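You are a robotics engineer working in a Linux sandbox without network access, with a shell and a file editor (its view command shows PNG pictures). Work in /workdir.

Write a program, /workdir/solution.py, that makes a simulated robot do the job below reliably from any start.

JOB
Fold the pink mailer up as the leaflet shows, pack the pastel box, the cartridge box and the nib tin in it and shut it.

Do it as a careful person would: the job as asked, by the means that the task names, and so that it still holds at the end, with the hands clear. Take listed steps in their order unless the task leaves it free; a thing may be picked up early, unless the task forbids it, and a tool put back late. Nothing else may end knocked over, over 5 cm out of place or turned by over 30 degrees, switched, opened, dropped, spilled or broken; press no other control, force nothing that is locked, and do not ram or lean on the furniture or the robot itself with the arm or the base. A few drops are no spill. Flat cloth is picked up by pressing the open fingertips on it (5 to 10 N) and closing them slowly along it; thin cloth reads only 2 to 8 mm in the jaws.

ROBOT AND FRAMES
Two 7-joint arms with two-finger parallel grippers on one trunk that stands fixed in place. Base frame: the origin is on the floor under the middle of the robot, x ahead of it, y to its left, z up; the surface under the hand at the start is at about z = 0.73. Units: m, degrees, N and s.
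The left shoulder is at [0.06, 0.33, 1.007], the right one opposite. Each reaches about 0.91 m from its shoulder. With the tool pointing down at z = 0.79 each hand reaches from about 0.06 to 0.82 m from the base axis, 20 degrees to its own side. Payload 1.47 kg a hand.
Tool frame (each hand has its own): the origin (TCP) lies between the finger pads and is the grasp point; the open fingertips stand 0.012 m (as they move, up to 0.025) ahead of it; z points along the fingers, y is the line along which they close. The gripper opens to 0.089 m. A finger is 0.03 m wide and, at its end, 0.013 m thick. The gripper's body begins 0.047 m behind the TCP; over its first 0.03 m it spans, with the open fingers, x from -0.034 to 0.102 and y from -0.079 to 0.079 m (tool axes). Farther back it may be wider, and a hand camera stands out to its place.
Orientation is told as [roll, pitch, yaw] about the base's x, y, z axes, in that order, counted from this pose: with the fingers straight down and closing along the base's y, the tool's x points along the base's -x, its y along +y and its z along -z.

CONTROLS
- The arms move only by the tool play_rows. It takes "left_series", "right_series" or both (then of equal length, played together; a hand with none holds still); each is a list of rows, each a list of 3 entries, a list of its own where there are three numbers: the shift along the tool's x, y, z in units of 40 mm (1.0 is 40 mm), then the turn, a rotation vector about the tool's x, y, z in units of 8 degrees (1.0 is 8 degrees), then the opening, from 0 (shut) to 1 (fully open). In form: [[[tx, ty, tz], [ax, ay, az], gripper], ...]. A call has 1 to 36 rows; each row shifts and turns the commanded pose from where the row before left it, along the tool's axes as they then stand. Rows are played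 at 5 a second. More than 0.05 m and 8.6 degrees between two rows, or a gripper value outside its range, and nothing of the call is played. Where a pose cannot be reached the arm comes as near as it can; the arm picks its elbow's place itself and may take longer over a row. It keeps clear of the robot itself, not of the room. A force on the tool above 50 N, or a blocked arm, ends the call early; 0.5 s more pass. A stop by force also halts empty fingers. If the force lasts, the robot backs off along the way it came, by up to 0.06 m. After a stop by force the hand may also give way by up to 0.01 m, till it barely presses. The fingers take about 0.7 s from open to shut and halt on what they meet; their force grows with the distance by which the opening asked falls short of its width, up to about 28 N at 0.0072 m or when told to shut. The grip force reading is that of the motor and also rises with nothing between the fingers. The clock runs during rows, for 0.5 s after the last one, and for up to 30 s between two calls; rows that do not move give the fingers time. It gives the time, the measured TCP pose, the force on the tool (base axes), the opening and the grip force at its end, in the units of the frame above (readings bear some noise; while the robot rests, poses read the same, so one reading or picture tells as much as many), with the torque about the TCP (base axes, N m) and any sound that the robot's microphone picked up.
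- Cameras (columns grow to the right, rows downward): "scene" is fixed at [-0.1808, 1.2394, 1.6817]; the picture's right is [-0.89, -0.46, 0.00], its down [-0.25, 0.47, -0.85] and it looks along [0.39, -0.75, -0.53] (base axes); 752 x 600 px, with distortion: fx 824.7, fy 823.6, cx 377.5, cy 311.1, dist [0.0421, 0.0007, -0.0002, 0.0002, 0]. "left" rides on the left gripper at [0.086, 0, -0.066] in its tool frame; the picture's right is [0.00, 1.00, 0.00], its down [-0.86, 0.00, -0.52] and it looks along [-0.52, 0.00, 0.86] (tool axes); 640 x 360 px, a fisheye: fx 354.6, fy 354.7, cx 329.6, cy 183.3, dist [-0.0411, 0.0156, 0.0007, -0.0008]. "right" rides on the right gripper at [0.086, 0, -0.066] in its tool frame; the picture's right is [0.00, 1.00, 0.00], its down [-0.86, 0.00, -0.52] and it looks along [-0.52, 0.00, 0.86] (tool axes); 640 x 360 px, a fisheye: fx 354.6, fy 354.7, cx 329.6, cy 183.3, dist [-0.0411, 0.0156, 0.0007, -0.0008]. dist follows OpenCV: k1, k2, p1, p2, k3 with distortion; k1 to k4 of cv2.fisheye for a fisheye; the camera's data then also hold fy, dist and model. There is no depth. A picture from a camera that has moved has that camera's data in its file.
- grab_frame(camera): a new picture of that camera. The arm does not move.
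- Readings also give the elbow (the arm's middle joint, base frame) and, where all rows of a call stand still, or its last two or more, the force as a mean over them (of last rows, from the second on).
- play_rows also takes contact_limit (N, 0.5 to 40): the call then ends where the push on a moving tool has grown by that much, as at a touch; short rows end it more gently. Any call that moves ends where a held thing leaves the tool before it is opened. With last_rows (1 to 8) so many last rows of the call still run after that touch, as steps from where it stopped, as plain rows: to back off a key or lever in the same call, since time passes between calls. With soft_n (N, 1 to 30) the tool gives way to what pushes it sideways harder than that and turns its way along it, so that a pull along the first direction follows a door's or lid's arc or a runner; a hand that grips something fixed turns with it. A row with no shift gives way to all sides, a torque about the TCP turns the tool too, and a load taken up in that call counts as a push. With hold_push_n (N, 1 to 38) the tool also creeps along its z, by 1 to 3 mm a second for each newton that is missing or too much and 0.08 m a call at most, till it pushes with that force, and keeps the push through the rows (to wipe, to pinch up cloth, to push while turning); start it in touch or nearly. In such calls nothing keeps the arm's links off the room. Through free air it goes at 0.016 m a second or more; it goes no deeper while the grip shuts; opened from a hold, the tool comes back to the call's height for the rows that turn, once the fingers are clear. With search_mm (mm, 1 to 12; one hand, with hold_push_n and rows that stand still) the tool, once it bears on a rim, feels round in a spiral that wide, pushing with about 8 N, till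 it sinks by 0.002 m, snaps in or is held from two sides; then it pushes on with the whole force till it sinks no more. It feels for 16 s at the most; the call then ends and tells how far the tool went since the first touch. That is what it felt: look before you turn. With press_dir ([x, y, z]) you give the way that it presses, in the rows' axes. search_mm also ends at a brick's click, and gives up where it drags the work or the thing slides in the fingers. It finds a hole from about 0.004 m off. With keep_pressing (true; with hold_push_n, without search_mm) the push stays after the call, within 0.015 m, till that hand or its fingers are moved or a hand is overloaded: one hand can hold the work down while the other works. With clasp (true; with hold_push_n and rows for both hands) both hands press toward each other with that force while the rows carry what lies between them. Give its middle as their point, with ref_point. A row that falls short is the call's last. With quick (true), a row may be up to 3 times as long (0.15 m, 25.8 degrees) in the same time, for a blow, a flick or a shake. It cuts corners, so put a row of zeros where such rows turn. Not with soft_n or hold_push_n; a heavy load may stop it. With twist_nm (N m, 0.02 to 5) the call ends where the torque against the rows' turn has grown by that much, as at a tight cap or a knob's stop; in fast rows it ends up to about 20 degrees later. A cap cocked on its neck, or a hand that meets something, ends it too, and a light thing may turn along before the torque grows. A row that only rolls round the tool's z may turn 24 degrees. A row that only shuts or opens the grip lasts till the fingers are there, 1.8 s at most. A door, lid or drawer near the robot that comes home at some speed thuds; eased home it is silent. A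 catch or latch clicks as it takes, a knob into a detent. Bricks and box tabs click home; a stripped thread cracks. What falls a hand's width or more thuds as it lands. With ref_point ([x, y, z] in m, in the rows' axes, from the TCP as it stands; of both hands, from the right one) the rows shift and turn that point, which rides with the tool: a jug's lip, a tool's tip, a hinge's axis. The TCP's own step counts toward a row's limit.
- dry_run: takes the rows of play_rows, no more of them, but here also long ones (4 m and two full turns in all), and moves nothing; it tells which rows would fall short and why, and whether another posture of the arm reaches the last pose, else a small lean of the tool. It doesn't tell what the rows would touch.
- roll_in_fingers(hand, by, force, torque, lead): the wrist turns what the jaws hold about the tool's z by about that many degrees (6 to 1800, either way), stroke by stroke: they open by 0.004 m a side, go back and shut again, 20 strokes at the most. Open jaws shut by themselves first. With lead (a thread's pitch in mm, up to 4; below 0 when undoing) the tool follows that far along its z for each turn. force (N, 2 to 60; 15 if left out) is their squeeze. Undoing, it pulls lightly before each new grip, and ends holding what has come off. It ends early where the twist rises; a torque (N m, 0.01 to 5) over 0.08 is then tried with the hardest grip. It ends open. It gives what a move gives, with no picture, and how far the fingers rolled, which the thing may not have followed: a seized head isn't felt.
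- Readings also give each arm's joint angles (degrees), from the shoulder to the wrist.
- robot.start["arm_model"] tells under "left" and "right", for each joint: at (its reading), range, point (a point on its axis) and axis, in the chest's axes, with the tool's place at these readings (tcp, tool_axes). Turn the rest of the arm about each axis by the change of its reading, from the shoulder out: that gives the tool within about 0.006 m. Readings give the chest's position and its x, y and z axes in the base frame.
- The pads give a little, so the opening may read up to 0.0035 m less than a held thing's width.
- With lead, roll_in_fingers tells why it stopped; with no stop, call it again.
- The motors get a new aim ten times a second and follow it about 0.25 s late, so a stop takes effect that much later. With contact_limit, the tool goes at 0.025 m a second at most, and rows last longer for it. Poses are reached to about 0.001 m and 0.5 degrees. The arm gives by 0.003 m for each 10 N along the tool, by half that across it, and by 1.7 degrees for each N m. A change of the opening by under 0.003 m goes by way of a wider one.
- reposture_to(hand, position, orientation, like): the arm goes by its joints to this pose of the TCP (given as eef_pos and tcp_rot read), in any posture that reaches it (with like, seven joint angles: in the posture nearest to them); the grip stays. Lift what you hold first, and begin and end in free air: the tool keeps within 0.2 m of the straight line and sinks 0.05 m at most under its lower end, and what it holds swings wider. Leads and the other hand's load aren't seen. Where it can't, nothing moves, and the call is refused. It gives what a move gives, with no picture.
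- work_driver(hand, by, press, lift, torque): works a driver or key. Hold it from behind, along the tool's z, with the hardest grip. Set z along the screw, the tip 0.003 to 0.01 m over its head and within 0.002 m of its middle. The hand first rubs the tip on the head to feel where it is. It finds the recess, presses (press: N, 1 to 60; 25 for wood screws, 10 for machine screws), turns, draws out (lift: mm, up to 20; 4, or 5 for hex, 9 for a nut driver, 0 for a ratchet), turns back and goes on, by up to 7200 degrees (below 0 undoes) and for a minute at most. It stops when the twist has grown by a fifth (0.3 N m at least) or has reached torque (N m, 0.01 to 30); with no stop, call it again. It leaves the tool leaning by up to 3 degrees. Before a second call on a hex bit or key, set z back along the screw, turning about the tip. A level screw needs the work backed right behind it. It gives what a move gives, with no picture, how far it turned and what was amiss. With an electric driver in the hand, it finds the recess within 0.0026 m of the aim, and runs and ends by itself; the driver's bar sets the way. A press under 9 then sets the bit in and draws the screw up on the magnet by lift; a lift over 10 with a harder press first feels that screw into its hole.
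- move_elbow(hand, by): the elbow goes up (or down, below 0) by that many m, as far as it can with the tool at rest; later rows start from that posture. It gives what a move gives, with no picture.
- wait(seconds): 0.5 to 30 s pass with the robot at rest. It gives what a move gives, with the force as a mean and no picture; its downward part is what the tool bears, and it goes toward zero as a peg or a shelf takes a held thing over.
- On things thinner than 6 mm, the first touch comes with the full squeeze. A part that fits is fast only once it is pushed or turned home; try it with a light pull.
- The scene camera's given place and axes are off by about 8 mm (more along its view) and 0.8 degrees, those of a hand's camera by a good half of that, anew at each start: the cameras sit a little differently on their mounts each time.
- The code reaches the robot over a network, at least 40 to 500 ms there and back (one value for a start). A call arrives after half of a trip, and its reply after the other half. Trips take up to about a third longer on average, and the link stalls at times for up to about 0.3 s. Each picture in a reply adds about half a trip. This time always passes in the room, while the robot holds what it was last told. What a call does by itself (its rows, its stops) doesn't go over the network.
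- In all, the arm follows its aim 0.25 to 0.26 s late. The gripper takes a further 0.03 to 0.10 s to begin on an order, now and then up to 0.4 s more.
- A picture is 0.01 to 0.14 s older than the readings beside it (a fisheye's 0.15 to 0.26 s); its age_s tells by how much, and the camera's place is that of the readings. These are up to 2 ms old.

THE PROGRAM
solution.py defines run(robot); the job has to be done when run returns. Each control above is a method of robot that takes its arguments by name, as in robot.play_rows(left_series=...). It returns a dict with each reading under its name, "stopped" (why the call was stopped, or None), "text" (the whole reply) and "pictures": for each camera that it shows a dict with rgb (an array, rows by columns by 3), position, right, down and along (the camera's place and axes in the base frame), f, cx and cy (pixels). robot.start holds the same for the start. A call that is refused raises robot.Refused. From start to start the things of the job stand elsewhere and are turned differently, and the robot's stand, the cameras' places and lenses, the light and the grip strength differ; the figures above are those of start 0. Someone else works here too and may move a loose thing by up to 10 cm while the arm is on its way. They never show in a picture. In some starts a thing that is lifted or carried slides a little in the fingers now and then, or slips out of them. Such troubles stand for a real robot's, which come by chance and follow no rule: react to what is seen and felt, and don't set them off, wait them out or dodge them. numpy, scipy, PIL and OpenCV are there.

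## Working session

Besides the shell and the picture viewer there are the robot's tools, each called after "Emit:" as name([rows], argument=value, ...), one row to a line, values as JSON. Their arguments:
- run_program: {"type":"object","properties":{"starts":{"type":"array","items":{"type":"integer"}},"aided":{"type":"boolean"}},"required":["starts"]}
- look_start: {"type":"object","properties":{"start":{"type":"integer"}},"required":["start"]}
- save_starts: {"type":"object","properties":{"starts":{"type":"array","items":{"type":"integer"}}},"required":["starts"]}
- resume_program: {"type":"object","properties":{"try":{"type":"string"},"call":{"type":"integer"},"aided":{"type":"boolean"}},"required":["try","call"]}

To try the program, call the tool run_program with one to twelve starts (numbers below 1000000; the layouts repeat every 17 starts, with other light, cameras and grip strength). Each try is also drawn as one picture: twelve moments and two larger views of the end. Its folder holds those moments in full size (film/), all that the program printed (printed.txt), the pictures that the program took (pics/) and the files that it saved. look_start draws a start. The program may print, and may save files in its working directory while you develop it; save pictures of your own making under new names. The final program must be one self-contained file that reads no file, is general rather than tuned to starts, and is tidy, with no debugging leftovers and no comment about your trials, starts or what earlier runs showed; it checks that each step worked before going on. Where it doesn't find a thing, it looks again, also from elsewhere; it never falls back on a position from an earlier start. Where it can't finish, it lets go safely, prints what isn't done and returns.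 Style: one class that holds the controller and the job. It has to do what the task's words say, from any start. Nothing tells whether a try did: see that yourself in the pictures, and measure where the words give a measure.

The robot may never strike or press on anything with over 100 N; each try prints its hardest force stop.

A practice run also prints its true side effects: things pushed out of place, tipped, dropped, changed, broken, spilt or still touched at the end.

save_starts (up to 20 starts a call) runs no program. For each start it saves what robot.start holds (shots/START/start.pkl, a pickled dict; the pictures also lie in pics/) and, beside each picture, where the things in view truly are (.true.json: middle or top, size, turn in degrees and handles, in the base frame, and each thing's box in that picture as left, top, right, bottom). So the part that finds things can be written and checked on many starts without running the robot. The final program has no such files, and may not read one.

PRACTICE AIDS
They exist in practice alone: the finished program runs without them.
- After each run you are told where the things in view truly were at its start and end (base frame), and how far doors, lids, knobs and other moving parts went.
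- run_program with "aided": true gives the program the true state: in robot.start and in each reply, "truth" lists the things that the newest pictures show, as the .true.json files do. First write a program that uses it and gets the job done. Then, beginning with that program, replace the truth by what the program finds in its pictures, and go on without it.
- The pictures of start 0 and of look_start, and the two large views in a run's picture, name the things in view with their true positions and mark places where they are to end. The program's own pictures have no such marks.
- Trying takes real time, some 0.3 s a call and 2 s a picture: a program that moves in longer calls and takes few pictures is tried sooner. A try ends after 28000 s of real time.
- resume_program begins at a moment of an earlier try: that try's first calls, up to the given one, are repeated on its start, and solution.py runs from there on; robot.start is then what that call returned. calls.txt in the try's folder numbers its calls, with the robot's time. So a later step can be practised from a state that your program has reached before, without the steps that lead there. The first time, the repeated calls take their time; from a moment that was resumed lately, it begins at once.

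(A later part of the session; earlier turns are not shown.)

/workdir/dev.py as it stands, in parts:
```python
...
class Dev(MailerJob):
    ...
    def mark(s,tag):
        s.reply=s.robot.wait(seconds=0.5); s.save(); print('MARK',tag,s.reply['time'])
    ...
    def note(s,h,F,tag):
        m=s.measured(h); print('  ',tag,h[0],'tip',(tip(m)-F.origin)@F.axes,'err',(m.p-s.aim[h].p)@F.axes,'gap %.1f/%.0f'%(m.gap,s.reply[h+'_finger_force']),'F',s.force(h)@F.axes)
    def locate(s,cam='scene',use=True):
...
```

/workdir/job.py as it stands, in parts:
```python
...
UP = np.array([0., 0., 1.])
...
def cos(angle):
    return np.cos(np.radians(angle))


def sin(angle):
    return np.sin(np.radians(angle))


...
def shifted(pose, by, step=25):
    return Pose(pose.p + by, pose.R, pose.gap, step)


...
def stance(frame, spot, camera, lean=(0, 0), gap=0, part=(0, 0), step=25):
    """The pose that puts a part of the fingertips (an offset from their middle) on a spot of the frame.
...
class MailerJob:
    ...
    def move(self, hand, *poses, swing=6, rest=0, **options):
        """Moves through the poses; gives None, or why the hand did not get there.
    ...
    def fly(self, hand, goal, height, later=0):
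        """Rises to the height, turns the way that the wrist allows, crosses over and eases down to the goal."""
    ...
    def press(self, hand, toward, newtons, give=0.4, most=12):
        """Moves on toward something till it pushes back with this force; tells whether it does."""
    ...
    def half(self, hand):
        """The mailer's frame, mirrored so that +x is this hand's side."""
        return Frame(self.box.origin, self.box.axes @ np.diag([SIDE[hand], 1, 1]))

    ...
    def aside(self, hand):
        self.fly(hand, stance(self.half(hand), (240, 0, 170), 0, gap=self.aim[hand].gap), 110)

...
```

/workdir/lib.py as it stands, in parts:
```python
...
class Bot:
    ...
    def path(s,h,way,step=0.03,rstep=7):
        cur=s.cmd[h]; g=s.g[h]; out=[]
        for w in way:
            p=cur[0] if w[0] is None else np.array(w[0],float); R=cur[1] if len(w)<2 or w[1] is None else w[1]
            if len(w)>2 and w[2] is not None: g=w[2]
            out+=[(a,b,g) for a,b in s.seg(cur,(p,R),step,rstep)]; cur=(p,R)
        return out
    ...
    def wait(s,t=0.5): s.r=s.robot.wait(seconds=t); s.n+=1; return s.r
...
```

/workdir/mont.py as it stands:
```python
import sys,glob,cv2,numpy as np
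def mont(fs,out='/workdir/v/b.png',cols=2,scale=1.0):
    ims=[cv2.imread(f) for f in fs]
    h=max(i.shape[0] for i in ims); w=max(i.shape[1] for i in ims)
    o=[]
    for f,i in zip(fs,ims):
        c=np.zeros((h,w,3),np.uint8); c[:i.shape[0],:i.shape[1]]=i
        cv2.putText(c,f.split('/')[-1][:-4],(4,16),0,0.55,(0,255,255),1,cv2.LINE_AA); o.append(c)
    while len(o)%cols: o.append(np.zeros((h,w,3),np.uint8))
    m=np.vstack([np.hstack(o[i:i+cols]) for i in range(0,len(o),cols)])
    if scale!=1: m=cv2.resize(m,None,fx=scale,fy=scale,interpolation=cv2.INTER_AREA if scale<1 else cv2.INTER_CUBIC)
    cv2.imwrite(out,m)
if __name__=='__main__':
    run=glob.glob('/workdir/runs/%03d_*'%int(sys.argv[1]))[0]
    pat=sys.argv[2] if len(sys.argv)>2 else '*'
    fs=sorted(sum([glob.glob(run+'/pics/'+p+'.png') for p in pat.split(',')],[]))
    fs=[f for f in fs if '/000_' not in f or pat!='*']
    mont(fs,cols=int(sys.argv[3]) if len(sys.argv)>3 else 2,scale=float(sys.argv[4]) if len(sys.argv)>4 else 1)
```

```bash
cd /workdir && sed -n 322,380p job.py; cat runs/095_start0/printed.txt | tail -50; ls runs/095_start0 runs/095_start0/film runs/095_start0/pics
```

```text
            if first is None:
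                left = able[0] & (~able[1] | (reach[0] < reach[1]))
                first = np.c_[~left[parent, number, length], number, lengths[length]]
            else:
                first = first[parent]
            middle, yaw = middles[keep], yaws[keep]
            score = max(cost[order[0]], 8) + 6 * depth
            if score < best[0]:
                best = score, first[0]
            if cost[order[0]] < 12:
                break
        return None if best[1] is None else (HANDS[int(best[1][0])], int(best[1][1]), best[1][2])

    def push_blank(self, hand, number, length):
        spot, inward, direction, curve = (v[number] for v in pushes())
        middles, yaws = pushed(*self.balance(), direction, curve, np.linspace(0, length, int(length // 30) + 2))
        track = middles + np.exp(1j * yaws) * (spot - BALANCE)
        track = np.r_[track[0] - 14 * inward * np.exp(1j * yaws[0]), track]
        half = len(track) // 2
        outward = np.angle(track[half] - complex(*SHOULDER[hand][:2]), True)

        def awkward(flip):
            camera = np.degrees(yaws) + flip
            lens = track[1:].real + 100 * cos(camera)
            return abs(wrap(camera[half] - outward)) + 200 * (lens.max() > self.leaflet + 20 or lens.min() < 200)
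        cameras = np.degrees(np.r_[yaws[0], yaws]) + min((0, 180), key=awkward)
        poses = [stance(self.table, (z.real, z.imag, 0), camera) for z, camera in zip(track, cameras)]
        self.fly(hand, shifted(poses[0], 20 * UP), 100, cameras[half] - cameras[0])
        self.move(hand, *self.land(hand, poses[0], 3))
        self.press(hand, -UP, 6)
        sunk = self.aim[hand].p - poses[0].p
        self.move(hand, *(shifted(pose, sunk, 6.5) for pose in poses[1:]))
        away = -6 * inward * np.exp(1j * yaws[-1])
        self.move(hand, shifted(poses[-1], vec(away.real, away.imag, 0), 4), shifted(poses[-1], vec(away.real, away.imag, 25)))

    # Folding

    def half(self, hand):
        """The mailer's frame, mirrored so that +x is this hand's side."""
        return Frame(self.box.origin, self.box.axes @ np.diag([SIDE[hand], 1, 1]))

    def meet_edge(self, hand, pose, outward, newtons, height, on_table=True):
        """Brings a finger down beside a flat flap and leans it on the flap's edge; gives the aim's offset."""
        beside = shifted(pose, 8 * outward)
        self.fly(hand, shifted(beside, 20 * UP), height)
        self.move(hand, *self.land(hand, beside, 1), rest=2)
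        self.move(hand, shifted(self.aim[hand], -6 * outward, 4), shifted(self.aim[hand], -11 * outward, 2), rest=2)
        for _ in range(5):
            felt = self.force(hand)
            rise = np.clip((felt[2] - 2.5) / 6, -1, 1) * on_table
            advance = np.clip((newtons - felt @ outward) / 1.8, -3, 5)
            if abs(rise) < 0.35 and abs(advance) < 0.8:
                break
            self.move(hand, shifted(self.aim[hand], rise * UP - advance * outward, 2), rest=2)
        self.note(hand, Frame(pose.p, np.c_[outward, np.cross(UP, outward), UP]), 'preload')
        return (self.aim[hand].p - pose.p) @ outward, (self.aim[hand].p - pose.p)[2]

    def pin_floor(self, hand, y=-8, forward=0, x=45, lean=24):
        self.hold(hand, stance(self.half(hand), (x, y, CARD), 0, (lean, -forward), 12), 110)
restored 0.8
   at [490.  -21.6] -94.0 tilt 0 t=554 bw=85 fw=82 llw=94 rbe=89 rfe=89 riw=97 row=90 rwt=83 tf=97
   at [490.  -22.1] -94.0 tilt 0 t=569 llw=94 lwt=86 rbe=89 rfe=89 riw=98 row=90 rwt=82 tf=97 (bw~85)
   holding l tip [ 83.9 -20.9  29.4] err [-0.6  1.   2. ] gap 9.8/28 F [ 0.4 -0.7  4.9]
   at [490.1 -23.4] -94.2 tilt 0 t=579 bw=85 fw=82 lbe=89 lfe=89 liw=94 llw=94 low=90 lwt=86 riw=98 tf=97
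   flat r tip [47.3 -2.3 97.3] err [ 0.4 -0.8  1.4] gap 6.3/27 F [ 3.5 -1.9  0.6]
   at [493.1 -20.9] -93.1 tilt 1 t=594 lbe=90 lfe=90 liw=95 llw=94 low=90 lwt=86 l=-6 rbe=89 riw=98 rlw=172 rwt=81 (bw~86)
   at [491.2 -22.2] -93.9 tilt 0 t=598 bw=88 fw=82 lbe=90 lfe=89 liw=95 llw=94 low=90 lwt=86 rlw=94 tf=97
   at [491.  -21.9] -94.0 tilt 0 t=612 lbe=89 lfe=89 liw=95 llw=94 low=90 lwt=84 rlw=94 rwt=81 tf=97 (bw~99)
   at [491.  -21.9] -94.0 tilt 0 t=612 lbe=89 lfe=89 liw=95 llw=94 low=90 lwt=84 rlw=94 rwt=81 tf=97 (bw~99)
MARK folded 614.9
   top l tip [  0.2  72.6 150.6] err [0.3 2.7 6.9] gap 0.1/22 F [-0.3  0.1  6.5]
   a5 l tip [  0.1  47.7 149.4] err [0.1 2.2 5.6] gap 0.1/22 F [1.2 0.6 4.1]
   at [491.  -21.8] -93.9 tilt 0 t=628 bw=91 lbe=89 liw=95 llw=94 low=90 lwt=84 l=10 riw=98 rlw=94 rwt=81 tf=97
   a15 l tip [  0.3  32.4 146.1] err [0.3 1.7 5.1] gap 0.1/22 F [1.4 0.1 4.6]
   at [491. -22.] -93.8 tilt 0 t=630 bw=91 fw=82 lbe=89 liw=95 llw=94 lwt=84 l=18 riw=98 rlw=94 rwt=81 tf=97
   a25 l tip [  0.8  16.2 140.6] err [ 0.8 -0.4  2.9] gap 0.1/22 F [-0.4  0.9  3.6]
   at [490.  -21.3] -94.0 tilt 0 t=632 bw=91 fw=82 lbe=89 liw=95 llw=94 lwt=84 l=26 riw=98 rlw=94 rwt=81 tf=97
   a40 l tip [  1.   -1.7 130.6] err [1.  0.3 3. ] gap 0.1/22 F [-0.6  0.2  2.7]
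   at [489. -21.] -93.9 tilt 0 t=634 bw=91 fw=82 llw=94 low=90 lwt=84 l=38 riw=98 rlw=94 row=90 rwt=81 tf=97
   a55 l tip [  0.4 -16.6 114.7] err [ 0.4 -0.1  2.9] gap 0.1/23 F [ 0.5 -0.9  2.8]
   at [490. -21.] -93.8 tilt 0 t=637 bw=91 fw=82 lfe=89 llw=94 lwt=84 l=52 rfe=89 riw=98 rlw=94 rwt=81 tf=97
   a70 l tip [ -1.3 -21.9 101.2] err [-1.1  3.7 11.3] gap 0.1/22 F [ 2.2  0.4 15.8]
   at [492. -23.] -93.8 tilt 0 t=639 bw=90 fw=82 lfe=90 llw=94 lwt=84 l=62 rfe=90 riw=98 rlw=94 rwt=81 tf=94
   a80 l tip [ -1.  -15.4  96.7] err [-0.7 12.6 22.7] gap 0.1/22 F [ 3.6  6.5 31.2]
   at [492. -23.] -93.8 tilt 0 t=641 bw=81 fw=81 lfe=90 llw=94 lwt=80 l=74 rfe=90 riw=99 rlw=94 rwt=80 tf=81
  ! left 642.9 stopped in row 3 (left hand): the force on the tool passed its limit at 52 N (the readings are from after the stop); the commanded pose is now the measured one
   at [492. -23.] -93.8 tilt 0 t=643 bw=80 fw=80 lfe=90 liw=103 llw=94 lwt=76 l=75 riw=103 rlw=94 rwt=76 tf=79
   at [492. -23.] -93.8 tilt 0 t=643 bw=80 fw=80 lfe=90 liw=103 llw=94 lwt=76 l=75 riw=103 rlw=94 rwt=76 tf=79
runs/095_start0:
calls.txt
film
film.png
log.txt
pics
printed.txt
solution.py

runs/095_start0/film:
00_527s.png
01_527s.png
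02_558s.png
03_558s.png
04_589s.png
05_589s.png
06_613s.png
07_613s.png
08_644s.png
09_644s.png
10_644s.png
11_644s.png

runs/095_start0/pics:
311_left.json
311_left.png
317_right.json
317_right.png
321_right.json
321_right.png
327_right.json
327_right.png
329_right.json
329_right.png
334_right.json
334_right.png
335_scene.json
335_scene.png
343_right.json
343_right.png
345_right.json
345_right.png
347_right.json
347_right.png
349_right.json
349_right.png
351_right.json
351_right.png
353_right.json
353_right.png
355_right.json
355_right.png
357_left.json
357_left.png
358_scene.json
358_scene.png
```

```bash
cd /workdir && python mont.py 95 '351*,353*,355*,357*' 2 1.4
```

```text
(no output)
```

View /workdir/v/b.png

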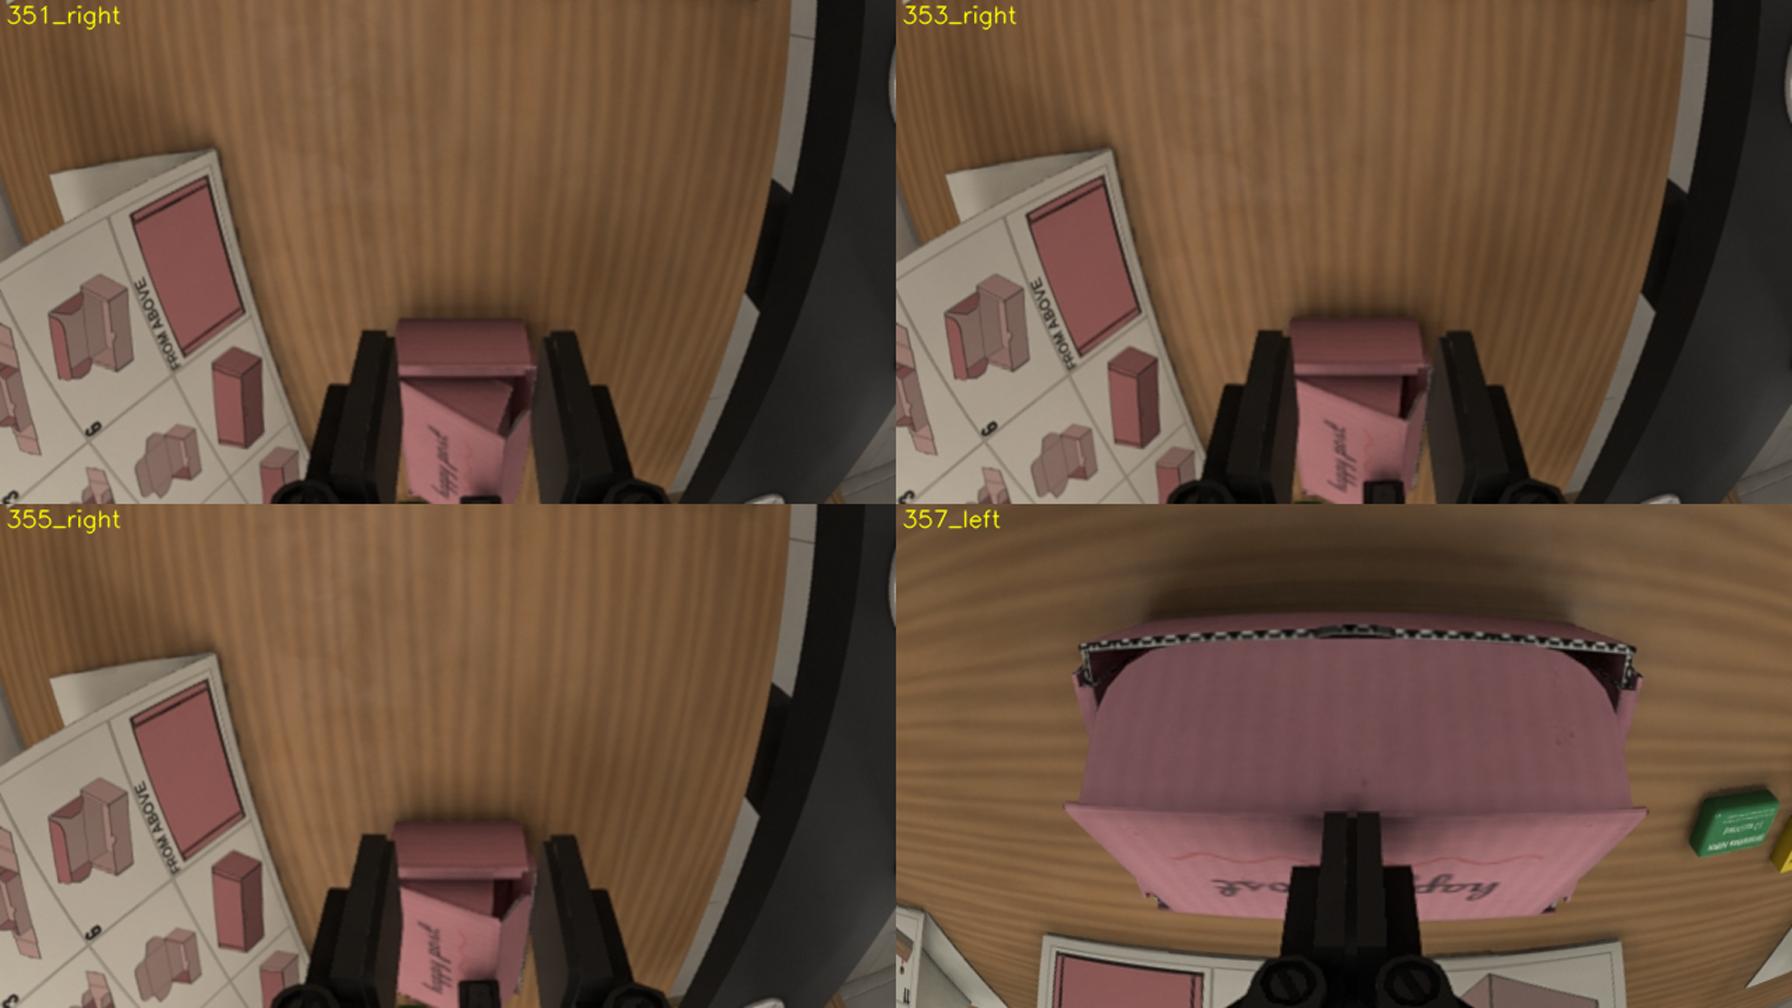

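```bash
cd /workdir && cat > solution.py <<'E'
import sys; sys.path.insert(0,'/workdir')
from dev import *
def run(robot):
    s=Dev(robot); s.locate('right')
    h='left'; g='right'; half=s.half(h)
    def finger(a,pre,step=10): 
        yh=np.interp(a,(-7,5),(55.7,48))
        return stance(half,(35,yh-94.5*sin(a)+np.interp(a,(0,90),(5,18)),57.6+94.5*cos(a)-pre),-90,step=step)
    def guide(y,z=63,step=10): return stance(s.half(g),(48,y,z),-90,(25,-12),0,(0,15),step)
    s.fly(h,finger(-6,-15),190)
    s.move(h,finger(-6,2,3),rest=1); s.press(h,-UP,8); s.note(h,half,'top'); pre=(finger(-6,0).p-s.aim[h].p)[2]
    s.move(h,*(finger(a,pre*k) for a,k in ((5,1),(15,1),(25,.7),(40,.3),(50,0))),rest=1); s.note(h,half,'a50')
    s.fly(g,guide(-85,70),110); s.locate(g,False)
    s.move(g,guide(-65),guide(-45,step=5),rest=1); s.note(g,s.half(g),'guide'); s.locate(g,False); s.locate(h,False)
    for a in (58,66,73):
        s.move(h,finger(a,0,5),rest=1,contact_limit=12); s.note(h,half,'a%d'%a); s.locate(h,False)
    s.move(g,guide(-80,70),guide(-90,100,25)); s.aside(g); s.locate(h,False); s.mark('tuck in')
    for a in (80,86,90,93,96):
        t=s.move(h,finger(a,0,5),rest=1,contact_limit=20); s.note(h,half,'a%d'%a); s.locate('right',False)
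        if t: break
    s.locate('scene',False)
    s.move(h,shifted(s.aim[h],20*UP,5),shifted(s.aim[h],100*UP),rest=2); s.locate('right',False); s.locate('left',False); s.robot.wait(seconds=10); s.locate('scene',False)
E
```

```text
(no output)
```

Emit:
resume_program(try="095_start0", call=281, aided=true)

```text
start 0: the program ran to its end; ended at 675 s after 32 calls; force stops 0; side effects: none; picture: runs/096_start0/film.png
truly, at the start (base frame, m): pink mailer middle [0.336, -0.126, 0.731], turned -103.0 degrees; pastel box middle [0.499, 0.161, 0.739], turned -111.0 degrees; pink mailer inside top [0.34, -0.126, 0.733], turned -103.0 degrees; cartridge box middle [0.599, 0.105, 0.738], turned -114.0 degrees; nib tin middle [0.302, 0.188, 0.738], turned -58.0 degrees; pink mailer tuck flap middle [0.553, -0.175, 0.731], turned to -0.0 degrees (shut 90.0, open 0.0); pink mailer lid middle [0.484, -0.159, 0.731], turned to -0.0 degrees (shut 90.0, open 0.0); pink mailer right lid wing middle [0.463, -0.254, 0.731], turned to 0.0 degrees (shut 90.0, open 0.0); pink mailer left lid wing middle [0.506, -0.065, 0.731], turned to 0.0 degrees (shut 90.0, open 0.0); pink mailer back wall middle [0.411, -0.143, 0.731], turned to -0.0 degrees (shut 90.0, open 0.0); mailer leaflet middle [0.752, -0.064, 0.863], turned -92.0 degrees; pink mailer right back ear middle [0.386, -0.246, 0.731], turned to 0.0 degrees (shut 90.0, open 0.0); pink mailer left back ear middle [0.433, -0.039, 0.731], turned to 0.0 degrees (shut 90.0, open 0.0); teal art marker cap middle [0.42, 0.289, 0.74], turned 82.0 degrees; yellow art marker cap middle [0.328, 0.286, 0.74], turned 102.0 degrees; pink mailer right outer wall middle [0.31, -0.239, 0.731], turned to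 -0.0 degrees (shut 90.0, open 0.0)
truly, at the end (base frame, m): pink mailer middle [0.496, -0.018, 0.731], turned -90.0 degrees; pastel box middle [0.521, 0.301, 0.739], turned -90.0 degrees; pink mailer inside top [0.5, -0.018, 0.733], turned -90.0 degrees; cartridge box middle [0.59, 0.299, 0.738], turned -90.0 degrees; nib tin middle [0.561, 0.201, 0.738], turned -89.0 degrees; pink mailer tuck flap middle [0.478, -0.018, 0.854], turned to 77.7 degrees (shut 90.0, open 0.0); pink mailer lid middle [0.527, -0.018, 0.825], turned to 44.5 degrees (shut 90.0, open 0.0); pink mailer left lid wing middle [0.512, 0.058, 0.814], turned to 94.1 degrees (shut 90.0, open 0.0); pink mailer left wall top middle [0.497, 0.068, 0.787], turned to 74.4 degrees (shut 90.0, open 0.0); pink mailer right lid wing middle [0.511, -0.093, 0.814], turned to 94.2 degrees (shut 90.0, open 0.0); pink mailer left inner wall middle [0.497, 0.064, 0.762], turned to 104.6 degrees (shut 90.0, open 0.0); pink mailer left front ear middle [0.464, 0.068, 0.761], turned to 89.5 degrees (shut 90.0, open 0.0); pink mailer front wall middle [0.442, -0.017, 0.758], turned to 79.9 degrees (shut 90.0, open 0.0); pink mailer left outer wall middle [0.497, 0.071, 0.759], turned to 89.5 degrees (shut 90.0, open 0.0); pink mailer right wall top middle [0.496, -0.103, 0.787], turned to 74.3 degrees (shut 90.0, open 0.0); pink mailer back wall middle [0.55, -0.018, 0.759], turned to 80.2 degrees (shut 90.0, open 0.0)
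truly, parts that move: pink mailer tuck flap turns from 90 (shut) to 0 (open) degrees: -0 at the start, -0 to 97.1 on the way, 77.7 at the end; pink mailer lid turns from 90 (shut) to 0 (open) degrees: -0 at the start, -4.3 to 75.8 on the way, 44.5 at the end; pink mailer right lid wing turns from 90 (shut) to 0 (open) degrees: 0 at the start, 0 to 172 on the way, 94.2 at the end; pink mailer left lid wing turns from 90 (shut) to 0 (open) degrees: 0 at the start, 0 to 94.3 on the way, 94.1 at the end; pink mailer back wall turns from 90 (shut) to 0 (open) degrees: -0 at the start, -0 to 91.4 on the way, 80.2 at the end; pink mailer right back ear turns from 90 (shut) to 0 (open) degrees: 0 at the start, 0 to 89.4 on the way, 89.4 at the end; pink mailer left back ear turns from 90 (shut) to 0 (open) degrees: 0 at the start, 0 to 89.8 on the way, 89.4 at the end; pink mailer right outer wall turns from 90 (shut) to 0 (open) degrees: -0 at the start, -0 to 89.8 on the way, 89.5 at the end
restored 0.8
   at [490.  -21.9] -94.0 tilt 0 t=614 lbe=89 lfe=89 liw=95 llw=94 low=90 lwt=84 rlw=94 rwt=81 tf=97 (bw~97)
   top l tip [ 35.2  73.2 151.7] err [0.2 3.2 6.4] gap 0.0/22 F [1.5 0.3 7.4]
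   a50 l tip [ 34.8 -11.4 120.6] err [-0.2  0.9  2.2] gap 0.0/22 F [ 0.2 -1.5  3.4]
   at [492.9 -20.2] -93.9 tilt 0 t=635 fw=82 lfe=89 liw=95 llw=94 lwt=84 l=47 rfe=89 riw=98 rlw=94 rwt=81 tf=97 (bw~113)
   guide r tip [ 47.1 -59.5  60.7] err [-0.3  0.2  0.8] gap 0.1/23 F [-1.1 -0.8 -1.2]
   at [494.  -20.2] -93.9 tilt 0 t=638 fw=82 llw=94 lwt=84 l=47 rbe=89 rfe=89 riw=98 rlw=94 row=90 rwt=81 tf=97 (bw~113)
   at [494.  -20.2] -93.9 tilt 0 t=638 fw=82 llw=94 lwt=84 l=47 rbe=89 rfe=89 riw=98 rlw=94 row=90 rwt=81 tf=97 (bw~113)
   a58 l tip [ 35.1 -18.1 110. ] err [0.1 0.7 2.3] gap 0.0/22 F [0.2 1.4 2.6]
   at [498.  -17.4] -90.1 tilt 0 t=641 fw=82 lfe=89 llw=94 lwt=84 l=55 rfe=89 riw=98 rlw=94 row=90 rwt=81 tf=95 (bw~117)
   a66 l tip [ 34.1 -23.  101.8] err [-0.8  0.8  5.7] gap 0.0/22 F [ 1.3 -0.2  9.4]
   at [499.  -17.4] -90.1 tilt 0 t=643 fw=82 lfe=90 llw=94 lwt=84 l=61 rfe=89 riw=98 rlw=94 row=90 rwt=81 tf=94 (bw~120)
   a73 l tip [ 34.3 -19.8  99.4] err [-0.5  6.6 14.1] gap 0.0/22 F [ 2.6  3.6 19.4]
   at [499.  -17.6] -89.9 tilt 0 t=645 fw=81 lfe=90 llw=94 lwt=84 l=67 rfe=90 riw=98 rlw=94 row=90 rwt=81 tf=87 (bw~118)
   at [496. -17.] -90.0 tilt 2 t=652 bw=81 fw=80 lfe=90 liw=100 llw=94 low=90 lwt=79 l=74 rlw=94 rwt=79 tf=79
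MARK tuck in 654.4
   a80 l tip [ 34.3 -18.2  95.8] err [-0.5  9.7 21.8] gap 0.0/22 F [ 6.1  3.8 28.8]
   at [496.  -17.8] -90.0 tilt 0 t=656 bw=81 fw=80 lfe=90 liw=102 llw=94 low=90 lwt=77 l=75 rlw=94 rwt=77 tf=78
  ! left 658.1 stopped in row 3 (left hand): the force on the tool changed by as much as was asked; the commanded pose now lies on the row's line, as far along as the tool got
   a86 l tip [ 33.5 -17.   95.7] err [0. 0. 0.] gap 0.0/22 F [0.4 0.3 3.5]
   at [496.1 -17.7] -90.4 tilt 0 t=658 bw=80 fw=80 lfe=90 liw=105 llw=94 low=90 lwt=74 l=76 rlw=94 rwt=74 tf=77
   at [496.1 -17.7] -90.4 tilt 0 t=658 bw=80 fw=80 lfe=90 liw=105 llw=94 low=90 lwt=74 l=76 rlw=94 rwt=74 tf=77
   at [496.1 -17.7] -90.4 tilt 0 t=662 bw=80 fw=80 lfe=90 liw=105 llw=94 low=90 lwt=74 l=44 rlw=94 rwt=74 tf=78
   at [496.1 -17.7] -90.4 tilt 0 t=662 bw=80 fw=80 lfe=90 liw=105 llw=94 low=90 lwt=74 l=44 rlw=94 rwt=74 tf=78
   at [496.1 -17.7] -90.4 tilt 0 t=662 bw=80 fw=80 lfe=90 liw=105 llw=94 low=90 lwt=74 l=44 rlw=94 rwt=74 tf=78
```

```bash
cd /workdir && ls runs/096_start0/pics/*.png | xargs -n1 basename | tr '\n' ' '; python - <<'E'
import glob,mont
fs=sorted(glob.glob('/workdir/runs/096_start0/pics/*.png'))
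mont.mont(fs[2:8],cols=2,scale=1.3)
E
```

```text
338_right.png 347_right.png 349_right.png 350_left.png 352_left.png 354_left.png 356_left.png 360_left.png 363_right.png 365_right.png 366_scene.png 368_right.png 369_left.png 371_scene.png 
```

View /workdir/v/b.png

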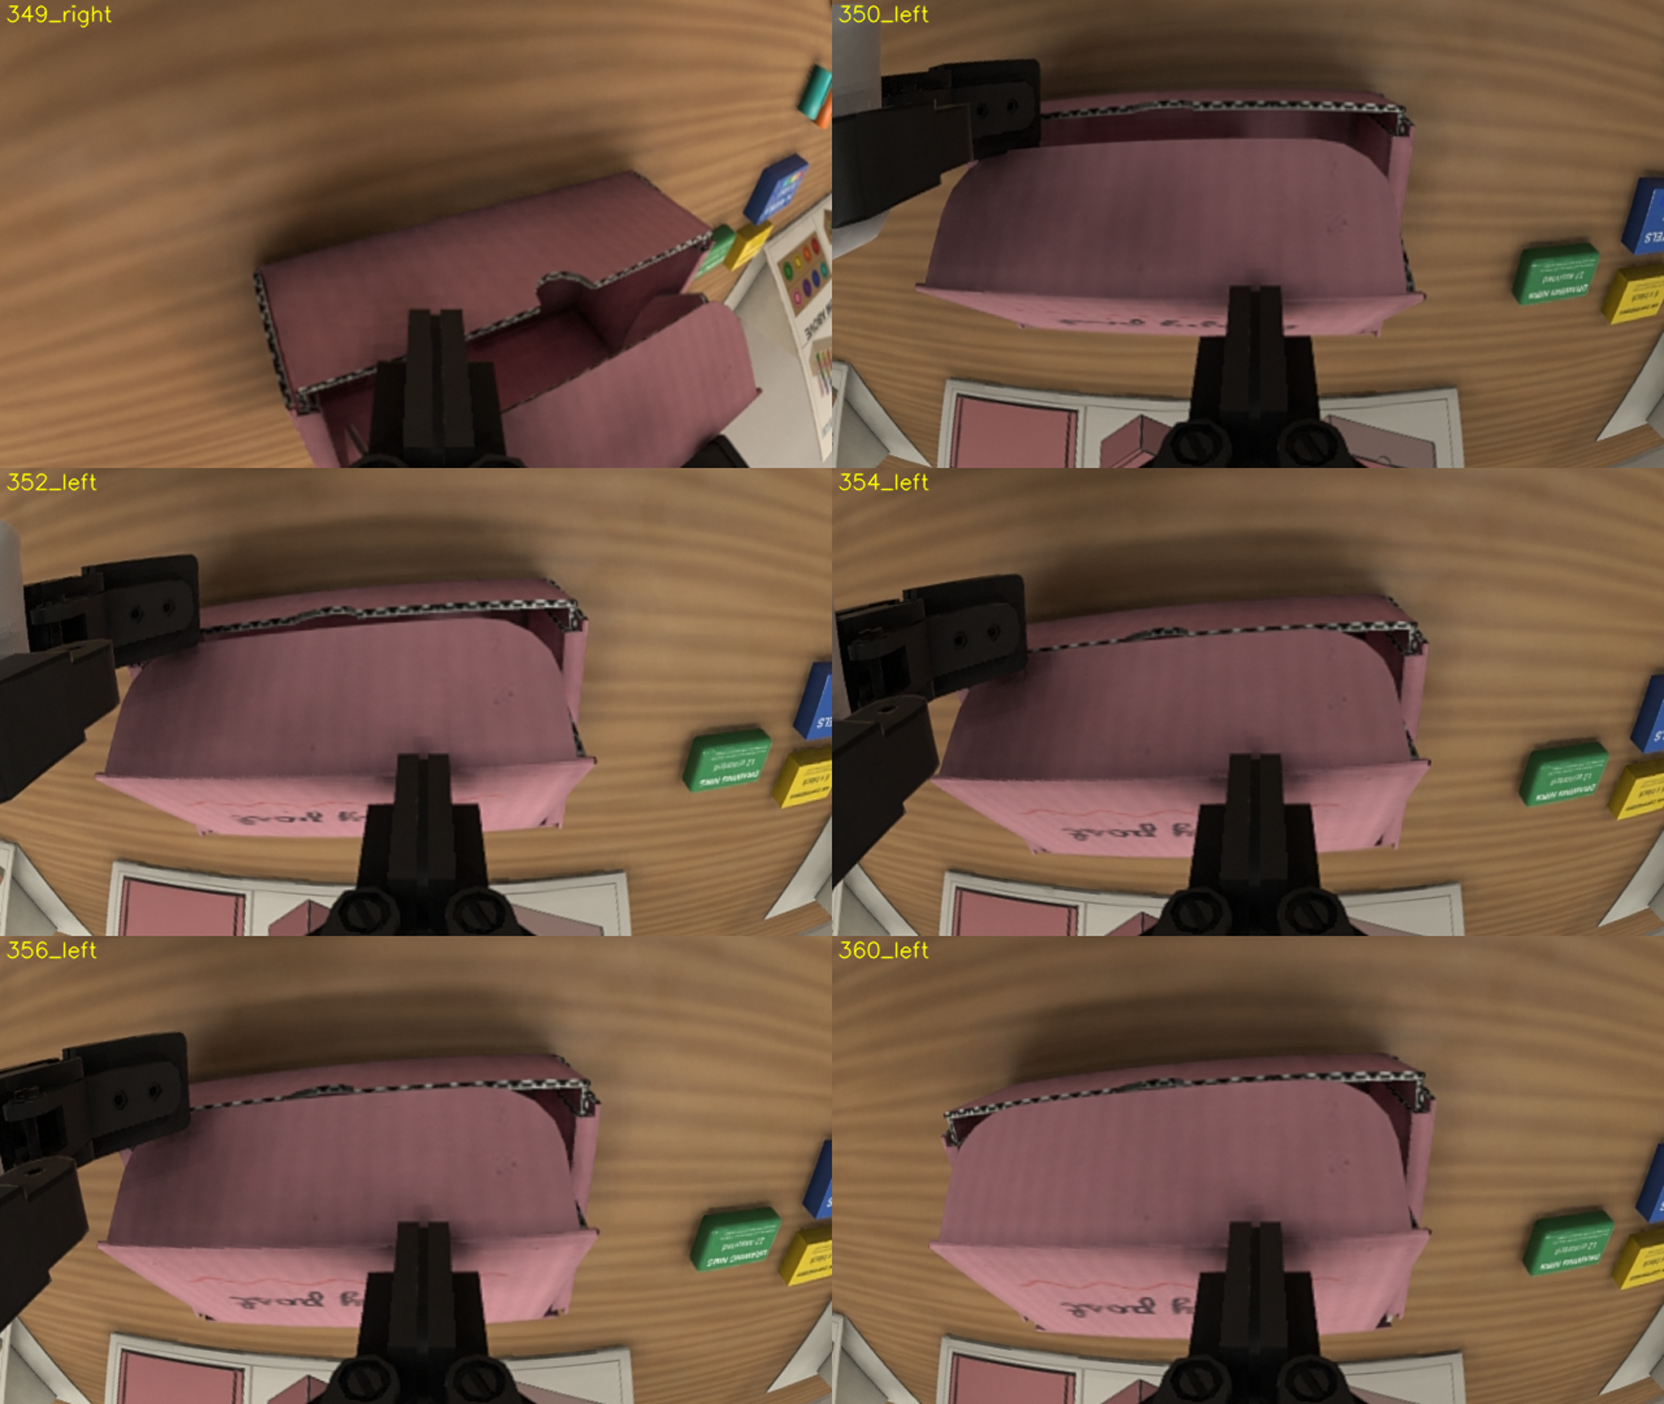

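```bash
cd /workdir && cat > solution.py <<'E'
import sys; sys.path.insert(0,'/workdir')
from dev import *
def run(robot):
    s=Dev(robot); s.locate('right')
    h='left'; g='right'; half=s.half(h)
    def finger(a,pre,step=10): 
        yh=np.interp(a,(-7,5),(55.7,48))
        return stance(half,(48,yh-94.5*sin(a)+np.interp(a,(0,90),(3,18)),57.6+94.5*cos(a)-pre),-90,(22,0),0,(6.8,0),step=step)
    def jaws(a,depth,gap,step=10):
        lean=a-35
        return stance(s.half(g),(40,48-94.5*sin(a)+depth*sin(lean),56.3+94.5*cos(a)-depth*cos(lean)),0,(6,-lean),gap,step=step)
    s.fly(h,finger(-6,-15),190)
    s.move(h,finger(-6,2,3),rest=1); s.press(h,-UP,8); s.note(h,half,'top'); pre=(finger(-6,0).p-s.aim[h].p)[2]
    s.move(h,*(finger(a,pre*k) for a,k in ((5,1),(15,1),(25,.7),(40,.3),(50,0))),rest=1); s.note(h,half,'a50')
    s.fly(g,jaws(48,-15,60),150); s.locate(g); s.mark('lid down')
    s.move(g,jaws(48,24,60),jaws(48,24,44),jaws(48,24,30),rest=2); s.note(g,s.half(g),'squeezed'); s.locate(g,False); s.locate(h,False)
    for a in (55,62,69):
        s.move(g,jaws(a,24,30,5),rest=1,contact_limit=12); s.note(g,s.half(g),'a%d'%a); s.locate(h,False)
    s.move(h,finger(71,0,5),rest=1); s.note(h,half,'a71')
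    s.move(g,jaws(69,18,44),jaws(69,-30,44)); s.aside(g); s.locate(h,False); s.mark('tuck in')
    for a in (80,86,90,93,96):
        t=s.move(h,finger(a,0,5),rest=1,contact_limit=20); s.note(h,half,'a%d'%a); s.locate('right',False)
        if t: break
    s.locate('scene',False)
    s.move(h,shifted(s.aim[h],20*UP,5),shifted(s.aim[h],100*UP),rest=2); s.locate('right',False); s.locate('left',False); s.robot.wait(seconds=10); s.locate('scene',False)
E
```

```text
(no output)
```

Emit:
resume_program(try="095_start0", call=281, aided=true)

```text
start 0: the program ran to its end; ended at 681 s after 40 calls; force stops 0; side effects: none; picture: runs/097_start0/film.png
truly, at the start (base frame, m): pink mailer middle [0.336, -0.126, 0.731], turned -103.0 degrees; pastel box middle [0.499, 0.161, 0.739], turned -111.0 degrees; pink mailer inside top [0.34, -0.126, 0.733], turned -103.0 degrees; cartridge box middle [0.599, 0.105, 0.738], turned -114.0 degrees; nib tin middle [0.302, 0.188, 0.738], turned -58.0 degrees; pink mailer tuck flap middle [0.553, -0.175, 0.731], turned to -0.0 degrees (shut 90.0, open 0.0); pink mailer lid middle [0.484, -0.159, 0.731], turned to -0.0 degrees (shut 90.0, open 0.0); pink mailer right lid wing middle [0.463, -0.254, 0.731], turned to 0.0 degrees (shut 90.0, open 0.0); pink mailer left lid wing middle [0.506, -0.065, 0.731], turned to 0.0 degrees (shut 90.0, open 0.0); pink mailer back wall middle [0.411, -0.143, 0.731], turned to -0.0 degrees (shut 90.0, open 0.0); mailer leaflet middle [0.752, -0.064, 0.863], turned -92.0 degrees; pink mailer right back ear middle [0.386, -0.246, 0.731], turned to 0.0 degrees (shut 90.0, open 0.0); pink mailer left back ear middle [0.433, -0.039, 0.731], turned to 0.0 degrees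 (shut 90.0, open 0.0); teal art marker cap middle [0.42, 0.289, 0.74], turned 82.0 degrees; yellow art marker cap middle [0.328, 0.286, 0.74], turned 102.0 degrees; pink mailer right outer wall middle [0.31, -0.239, 0.731], turned to -0.0 degrees (shut 90.0, open 0.0)
truly, at the end (base frame, m): pink mailer middle [0.493, -0.022, 0.731], turned -98.0 degrees; pastel box middle [0.521, 0.301, 0.739], turned -90.0 degrees; pink mailer inside top [0.496, -0.022, 0.733], turned -98.0 degrees; cartridge box middle [0.59, 0.299, 0.738], turned -90.0 degrees; nib tin middle [0.561, 0.201, 0.738], turned -89.0 degrees; pink mailer tuck flap middle [0.451, -0.016, 0.817], turned to 96.8 degrees (shut 90.0, open 0.0); pink mailer lid middle [0.501, -0.023, 0.813], turned to 55.1 degrees (shut 90.0, open 0.0); pink mailer left lid wing middle [0.5, 0.054, 0.796], turned to 94.1 degrees (shut 90.0, open 0.0); pink mailer left wall top middle [0.504, 0.063, 0.787], turned to 84.2 degrees (shut 90.0, open 0.0); pink mailer left front ear middle [0.473, 0.067, 0.76], turned to 89.5 degrees (shut 90.0, open 0.0); pink mailer left inner wall middle [0.504, 0.059, 0.761], turned to 95.0 degrees (shut 90.0, open 0.0); pink mailer left outer wall middle [0.505, 0.066, 0.759], turned to 89.5 degrees (shut 90.0, open 0.0); pink mailer front wall middle [0.44, -0.014, 0.758], turned to 82.3 degrees (shut 90.0, open 0.0); pink mailer right lid wing middle [0.479, -0.096, 0.796], turned to 94.2 degrees (shut 90.0, open 0.0); pink mailer back wall middle [0.54, -0.028, 0.759], turned to 91.4 degrees (shut 90.0, open 0.0); pink mailer right wall top middle [0.481, -0.106, 0.787], turned to 80.6 degrees (shut 90.0, open 0.0)
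truly, parts that move: pink mailer tuck flap turns from 90 (shut) to 0 (open) degrees: -0 at the start, -0 to 122.6 on the way, 96.8 at the end; pink mailer lid turns from 90 (shut) to 0 (open) degrees: -0 at the start, -1.4 to 91.7 on the way, 55.1 at the end; pink mailer right lid wing turns from 90 (shut) to 0 (open) degrees: 0 at the start, 0 to 94.4 on the way, 94.2 at the end; pink mailer left lid wing turns from 90 (shut) to 0 (open) degrees: 0 at the start, 0 to 94.2 on the way, 94.1 at the end; pink mailer back wall turns from 90 (shut) to 0 (open) degrees: -0 at the start, -0 to 91.4 on the way, 91.4 at the end; pink mailer right back ear turns from 90 (shut) to 0 (open) degrees: 0 at the start, 0 to 0 on the way, 0 at the end; pink mailer left back ear turns from 90 (shut) to 0 (open) degrees: 0 at the start, 0 to 0 on the way, 0 at the end; pink mailer right outer wall turns from 90 (shut) to 0 (open) degrees: -0 at the start, -0 to 89.6 on the way, 89.6 at the end
1.0/2 F [-0.1  0.8  0.6]
   at [490.8 -20.2] -95.0 tilt 0 t=637 fw=82 liw=95 llw=94 lwt=84 l=48 rfe=89 riw=98 rlw=94 row=90 rwt=81 tf=123 (bw~113)
   at [490.8 -20.2] -95.0 tilt 0 t=637 fw=82 liw=95 llw=94 lwt=84 l=48 rfe=89 riw=98 rlw=94 row=90 rwt=81 tf=123 (bw~113)
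   a55 r tip [ 39.3 -20.7  89.1] err [-0.6  0.5  1.1] gap 31.0/2 F [-0.7 -0.2  2.8]
   at [490.8 -19.2] -95.0 tilt 0 t=640 fw=82 liw=95 llw=94 lwt=84 l=54 rfe=89 riw=98 rlw=94 row=90 rwt=81 tf=122 (bw~116)
   a62 r tip [ 39.9 -23.7  80.5] err [-0.1  0.9  1.1] gap 31.0/1 F [-1.4 -1.1  2.4]
   at [492.8 -20.8] -95.3 tilt 0 t=644 bw=91 fw=82 llw=94 lwt=84 l=61 rfe=89 riw=98 rlw=94 row=90 rwt=81 tf=121
   a69 r tip [ 41.1 -26.   70.8] err [1.2 0.8 0.5] gap 31.0/2 F [-1.  -0.1  2.5]
   at [494.  -22.4] -95.8 tilt 0 t=646 bw=91 fw=82 llw=94 lwt=84 l=70 rfe=89 riw=98 rlw=94 row=90 rwt=81 tf=118
   a71 l tip [ 42.  -25.5  91.3] err [0.3 1.1 0.4] gap 0.0/23 F [-0.5 -0.9  0.3]
   at [491.6 -22.3] -97.7 tilt 0 t=654 bw=91 fw=82 lfe=89 liw=95 llw=94 low=90 lwt=84 l=69 rlw=94 rwt=81 tf=98
MARK tuck in 655.5
   a80 l tip [ 42.9 -28.6  77.6] err [1.2 0.1 1. ] gap 0.0/23 F [-0.4 -0.2  0.5]
   at [492.4 -21.5] -98.0 tilt 1 t=657 bw=91 fw=82 lfe=89 liw=95 llw=94 low=90 lwt=84 l=78 rlw=94 rwt=81 tf=96
   a86 l tip [ 43.8 -27.6  67.1] err [2.1 1.4 0.4] gap 0.0/23 F [-0.  -0.4  0.8]
   at [493.4 -21. ] -98.1 tilt 0 t=659 bw=91 fw=82 lfe=89 liw=95 llw=94 low=90 lwt=84 l=85 rlw=94 rwt=81 tf=96
   a90 l tip [ 42.9 -27.5  60.6] err [1.2 1.  0.5] gap 0.0/23 F [ 1.2 -0.2  1.7]
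   at [493.4 -21.8] -98.1 tilt 0 t=661 bw=91 fw=82 lfe=89 liw=95 llw=94 low=90 lwt=84 l=89 rlw=94 rwt=81 tf=96
   a93 l tip [ 42.8 -27.3  56.3] err [1.1 1.1 1.2] gap 0.0/23 F [-0.8 -0.6  4.2]
   at [493.4 -21.8] -98.1 tilt 0 t=663 bw=91 fw=82 lfe=89 liw=95 llw=94 low=90 lwt=84 l=92 rlw=94 rwt=81 tf=96
   a96 l tip [ 42.5 -27.1  55.4] err [0.8 0.8 5.2] gap 0.0/23 F [ 1.7 -2.8 10.7]
   at [493.7 -21.8] -98.1 tilt 0 t=665 bw=91 fw=82 lfe=89 liw=95 llw=94 low=90 lwt=84 l=92 rlw=94 rwt=81 tf=96
   at [493.7 -21.8] -98.1 tilt 0 t=665 bw=91 fw=82 lfe=89 liw=95 llw=94 low=90 lwt=84 l=92 rfe=89 riw=99 rwt=81 tf=96
   at [492.7 -21.8] -98.1 tilt 0 t=668 bw=91 fw=82 lfe=90 liw=95 llw=94 low=90 lwt=84 l=55 riw=99 rlw=94 rwt=81 tf=97
   at [492.7 -21.8] -98.1 tilt 0 t=668 bw=91 fw=82 lfe=90 liw=95 llw=94 low=90 lwt=84 l=55 riw=99 rlw=94 rwt=81 tf=97
   at [492.7 -21.8] -98.1 tilt 0 t=668 bw=91 fw=82 lfe=90 liw=95 llw=94 low=90 lwt=84 l=55 rlw=94 rwt=81 tf=97
```

```bash
cd /workdir && grep wait runs/097_start0/calls.txt | tail -3; ls v/ | head -50; cat > solution.py <<'E'
import sys; sys.path.insert(0,'/workdir')
from dev import *
def run(robot):
    s=Dev(robot); s.locate('right')
    h='left'; g='right'; half=s.half(h)
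    def finger(a,pre,step=10,x=48): 
        yh=np.interp(a,(-7,5),(55.7,48))
        return stance(half,(x,yh-94.5*sin(a)+np.interp(a,(0,90),(3,18)),57.6+94.5*cos(a)-pre),-90,(22,0),0,(6.8,0),step=step)
    def guide(y,z=63,step=10): return stance(s.half(g),(20,y,z),-90,(25,-15),0,(0,15),step)
    s.move(h,*(finger(a,0,5,20) for a in (80,86,92)),rest=1); s.press(h,-UP,22); s.note(h,half,'shut'); s.locate(g)
    s.fly(g,guide(-75,40),110)
    for y in (-56,-53,-50,-47,-44):
        s.move(g,guide(y,40,3),rest=2); s.note(g,s.half(g),'y%d'%y); s.locate(g,False)
    s.locate(h,False)
    s.move(g,guide(-75,40),guide(-90,100,25)); s.locate(g,False); s.aside(g); 
    s.move(h,shifted(s.aim[h],20*UP,5),shifted(s.aim[h],100*UP),rest=2); s.locate('right',False); s.locate('left',False)
E
```

```text
291 634.7 s wait
305 655.5 s wait
320 680.3 s wait
a.png
b.png
scenes0.png
scenes1.png
scenes2.png
```

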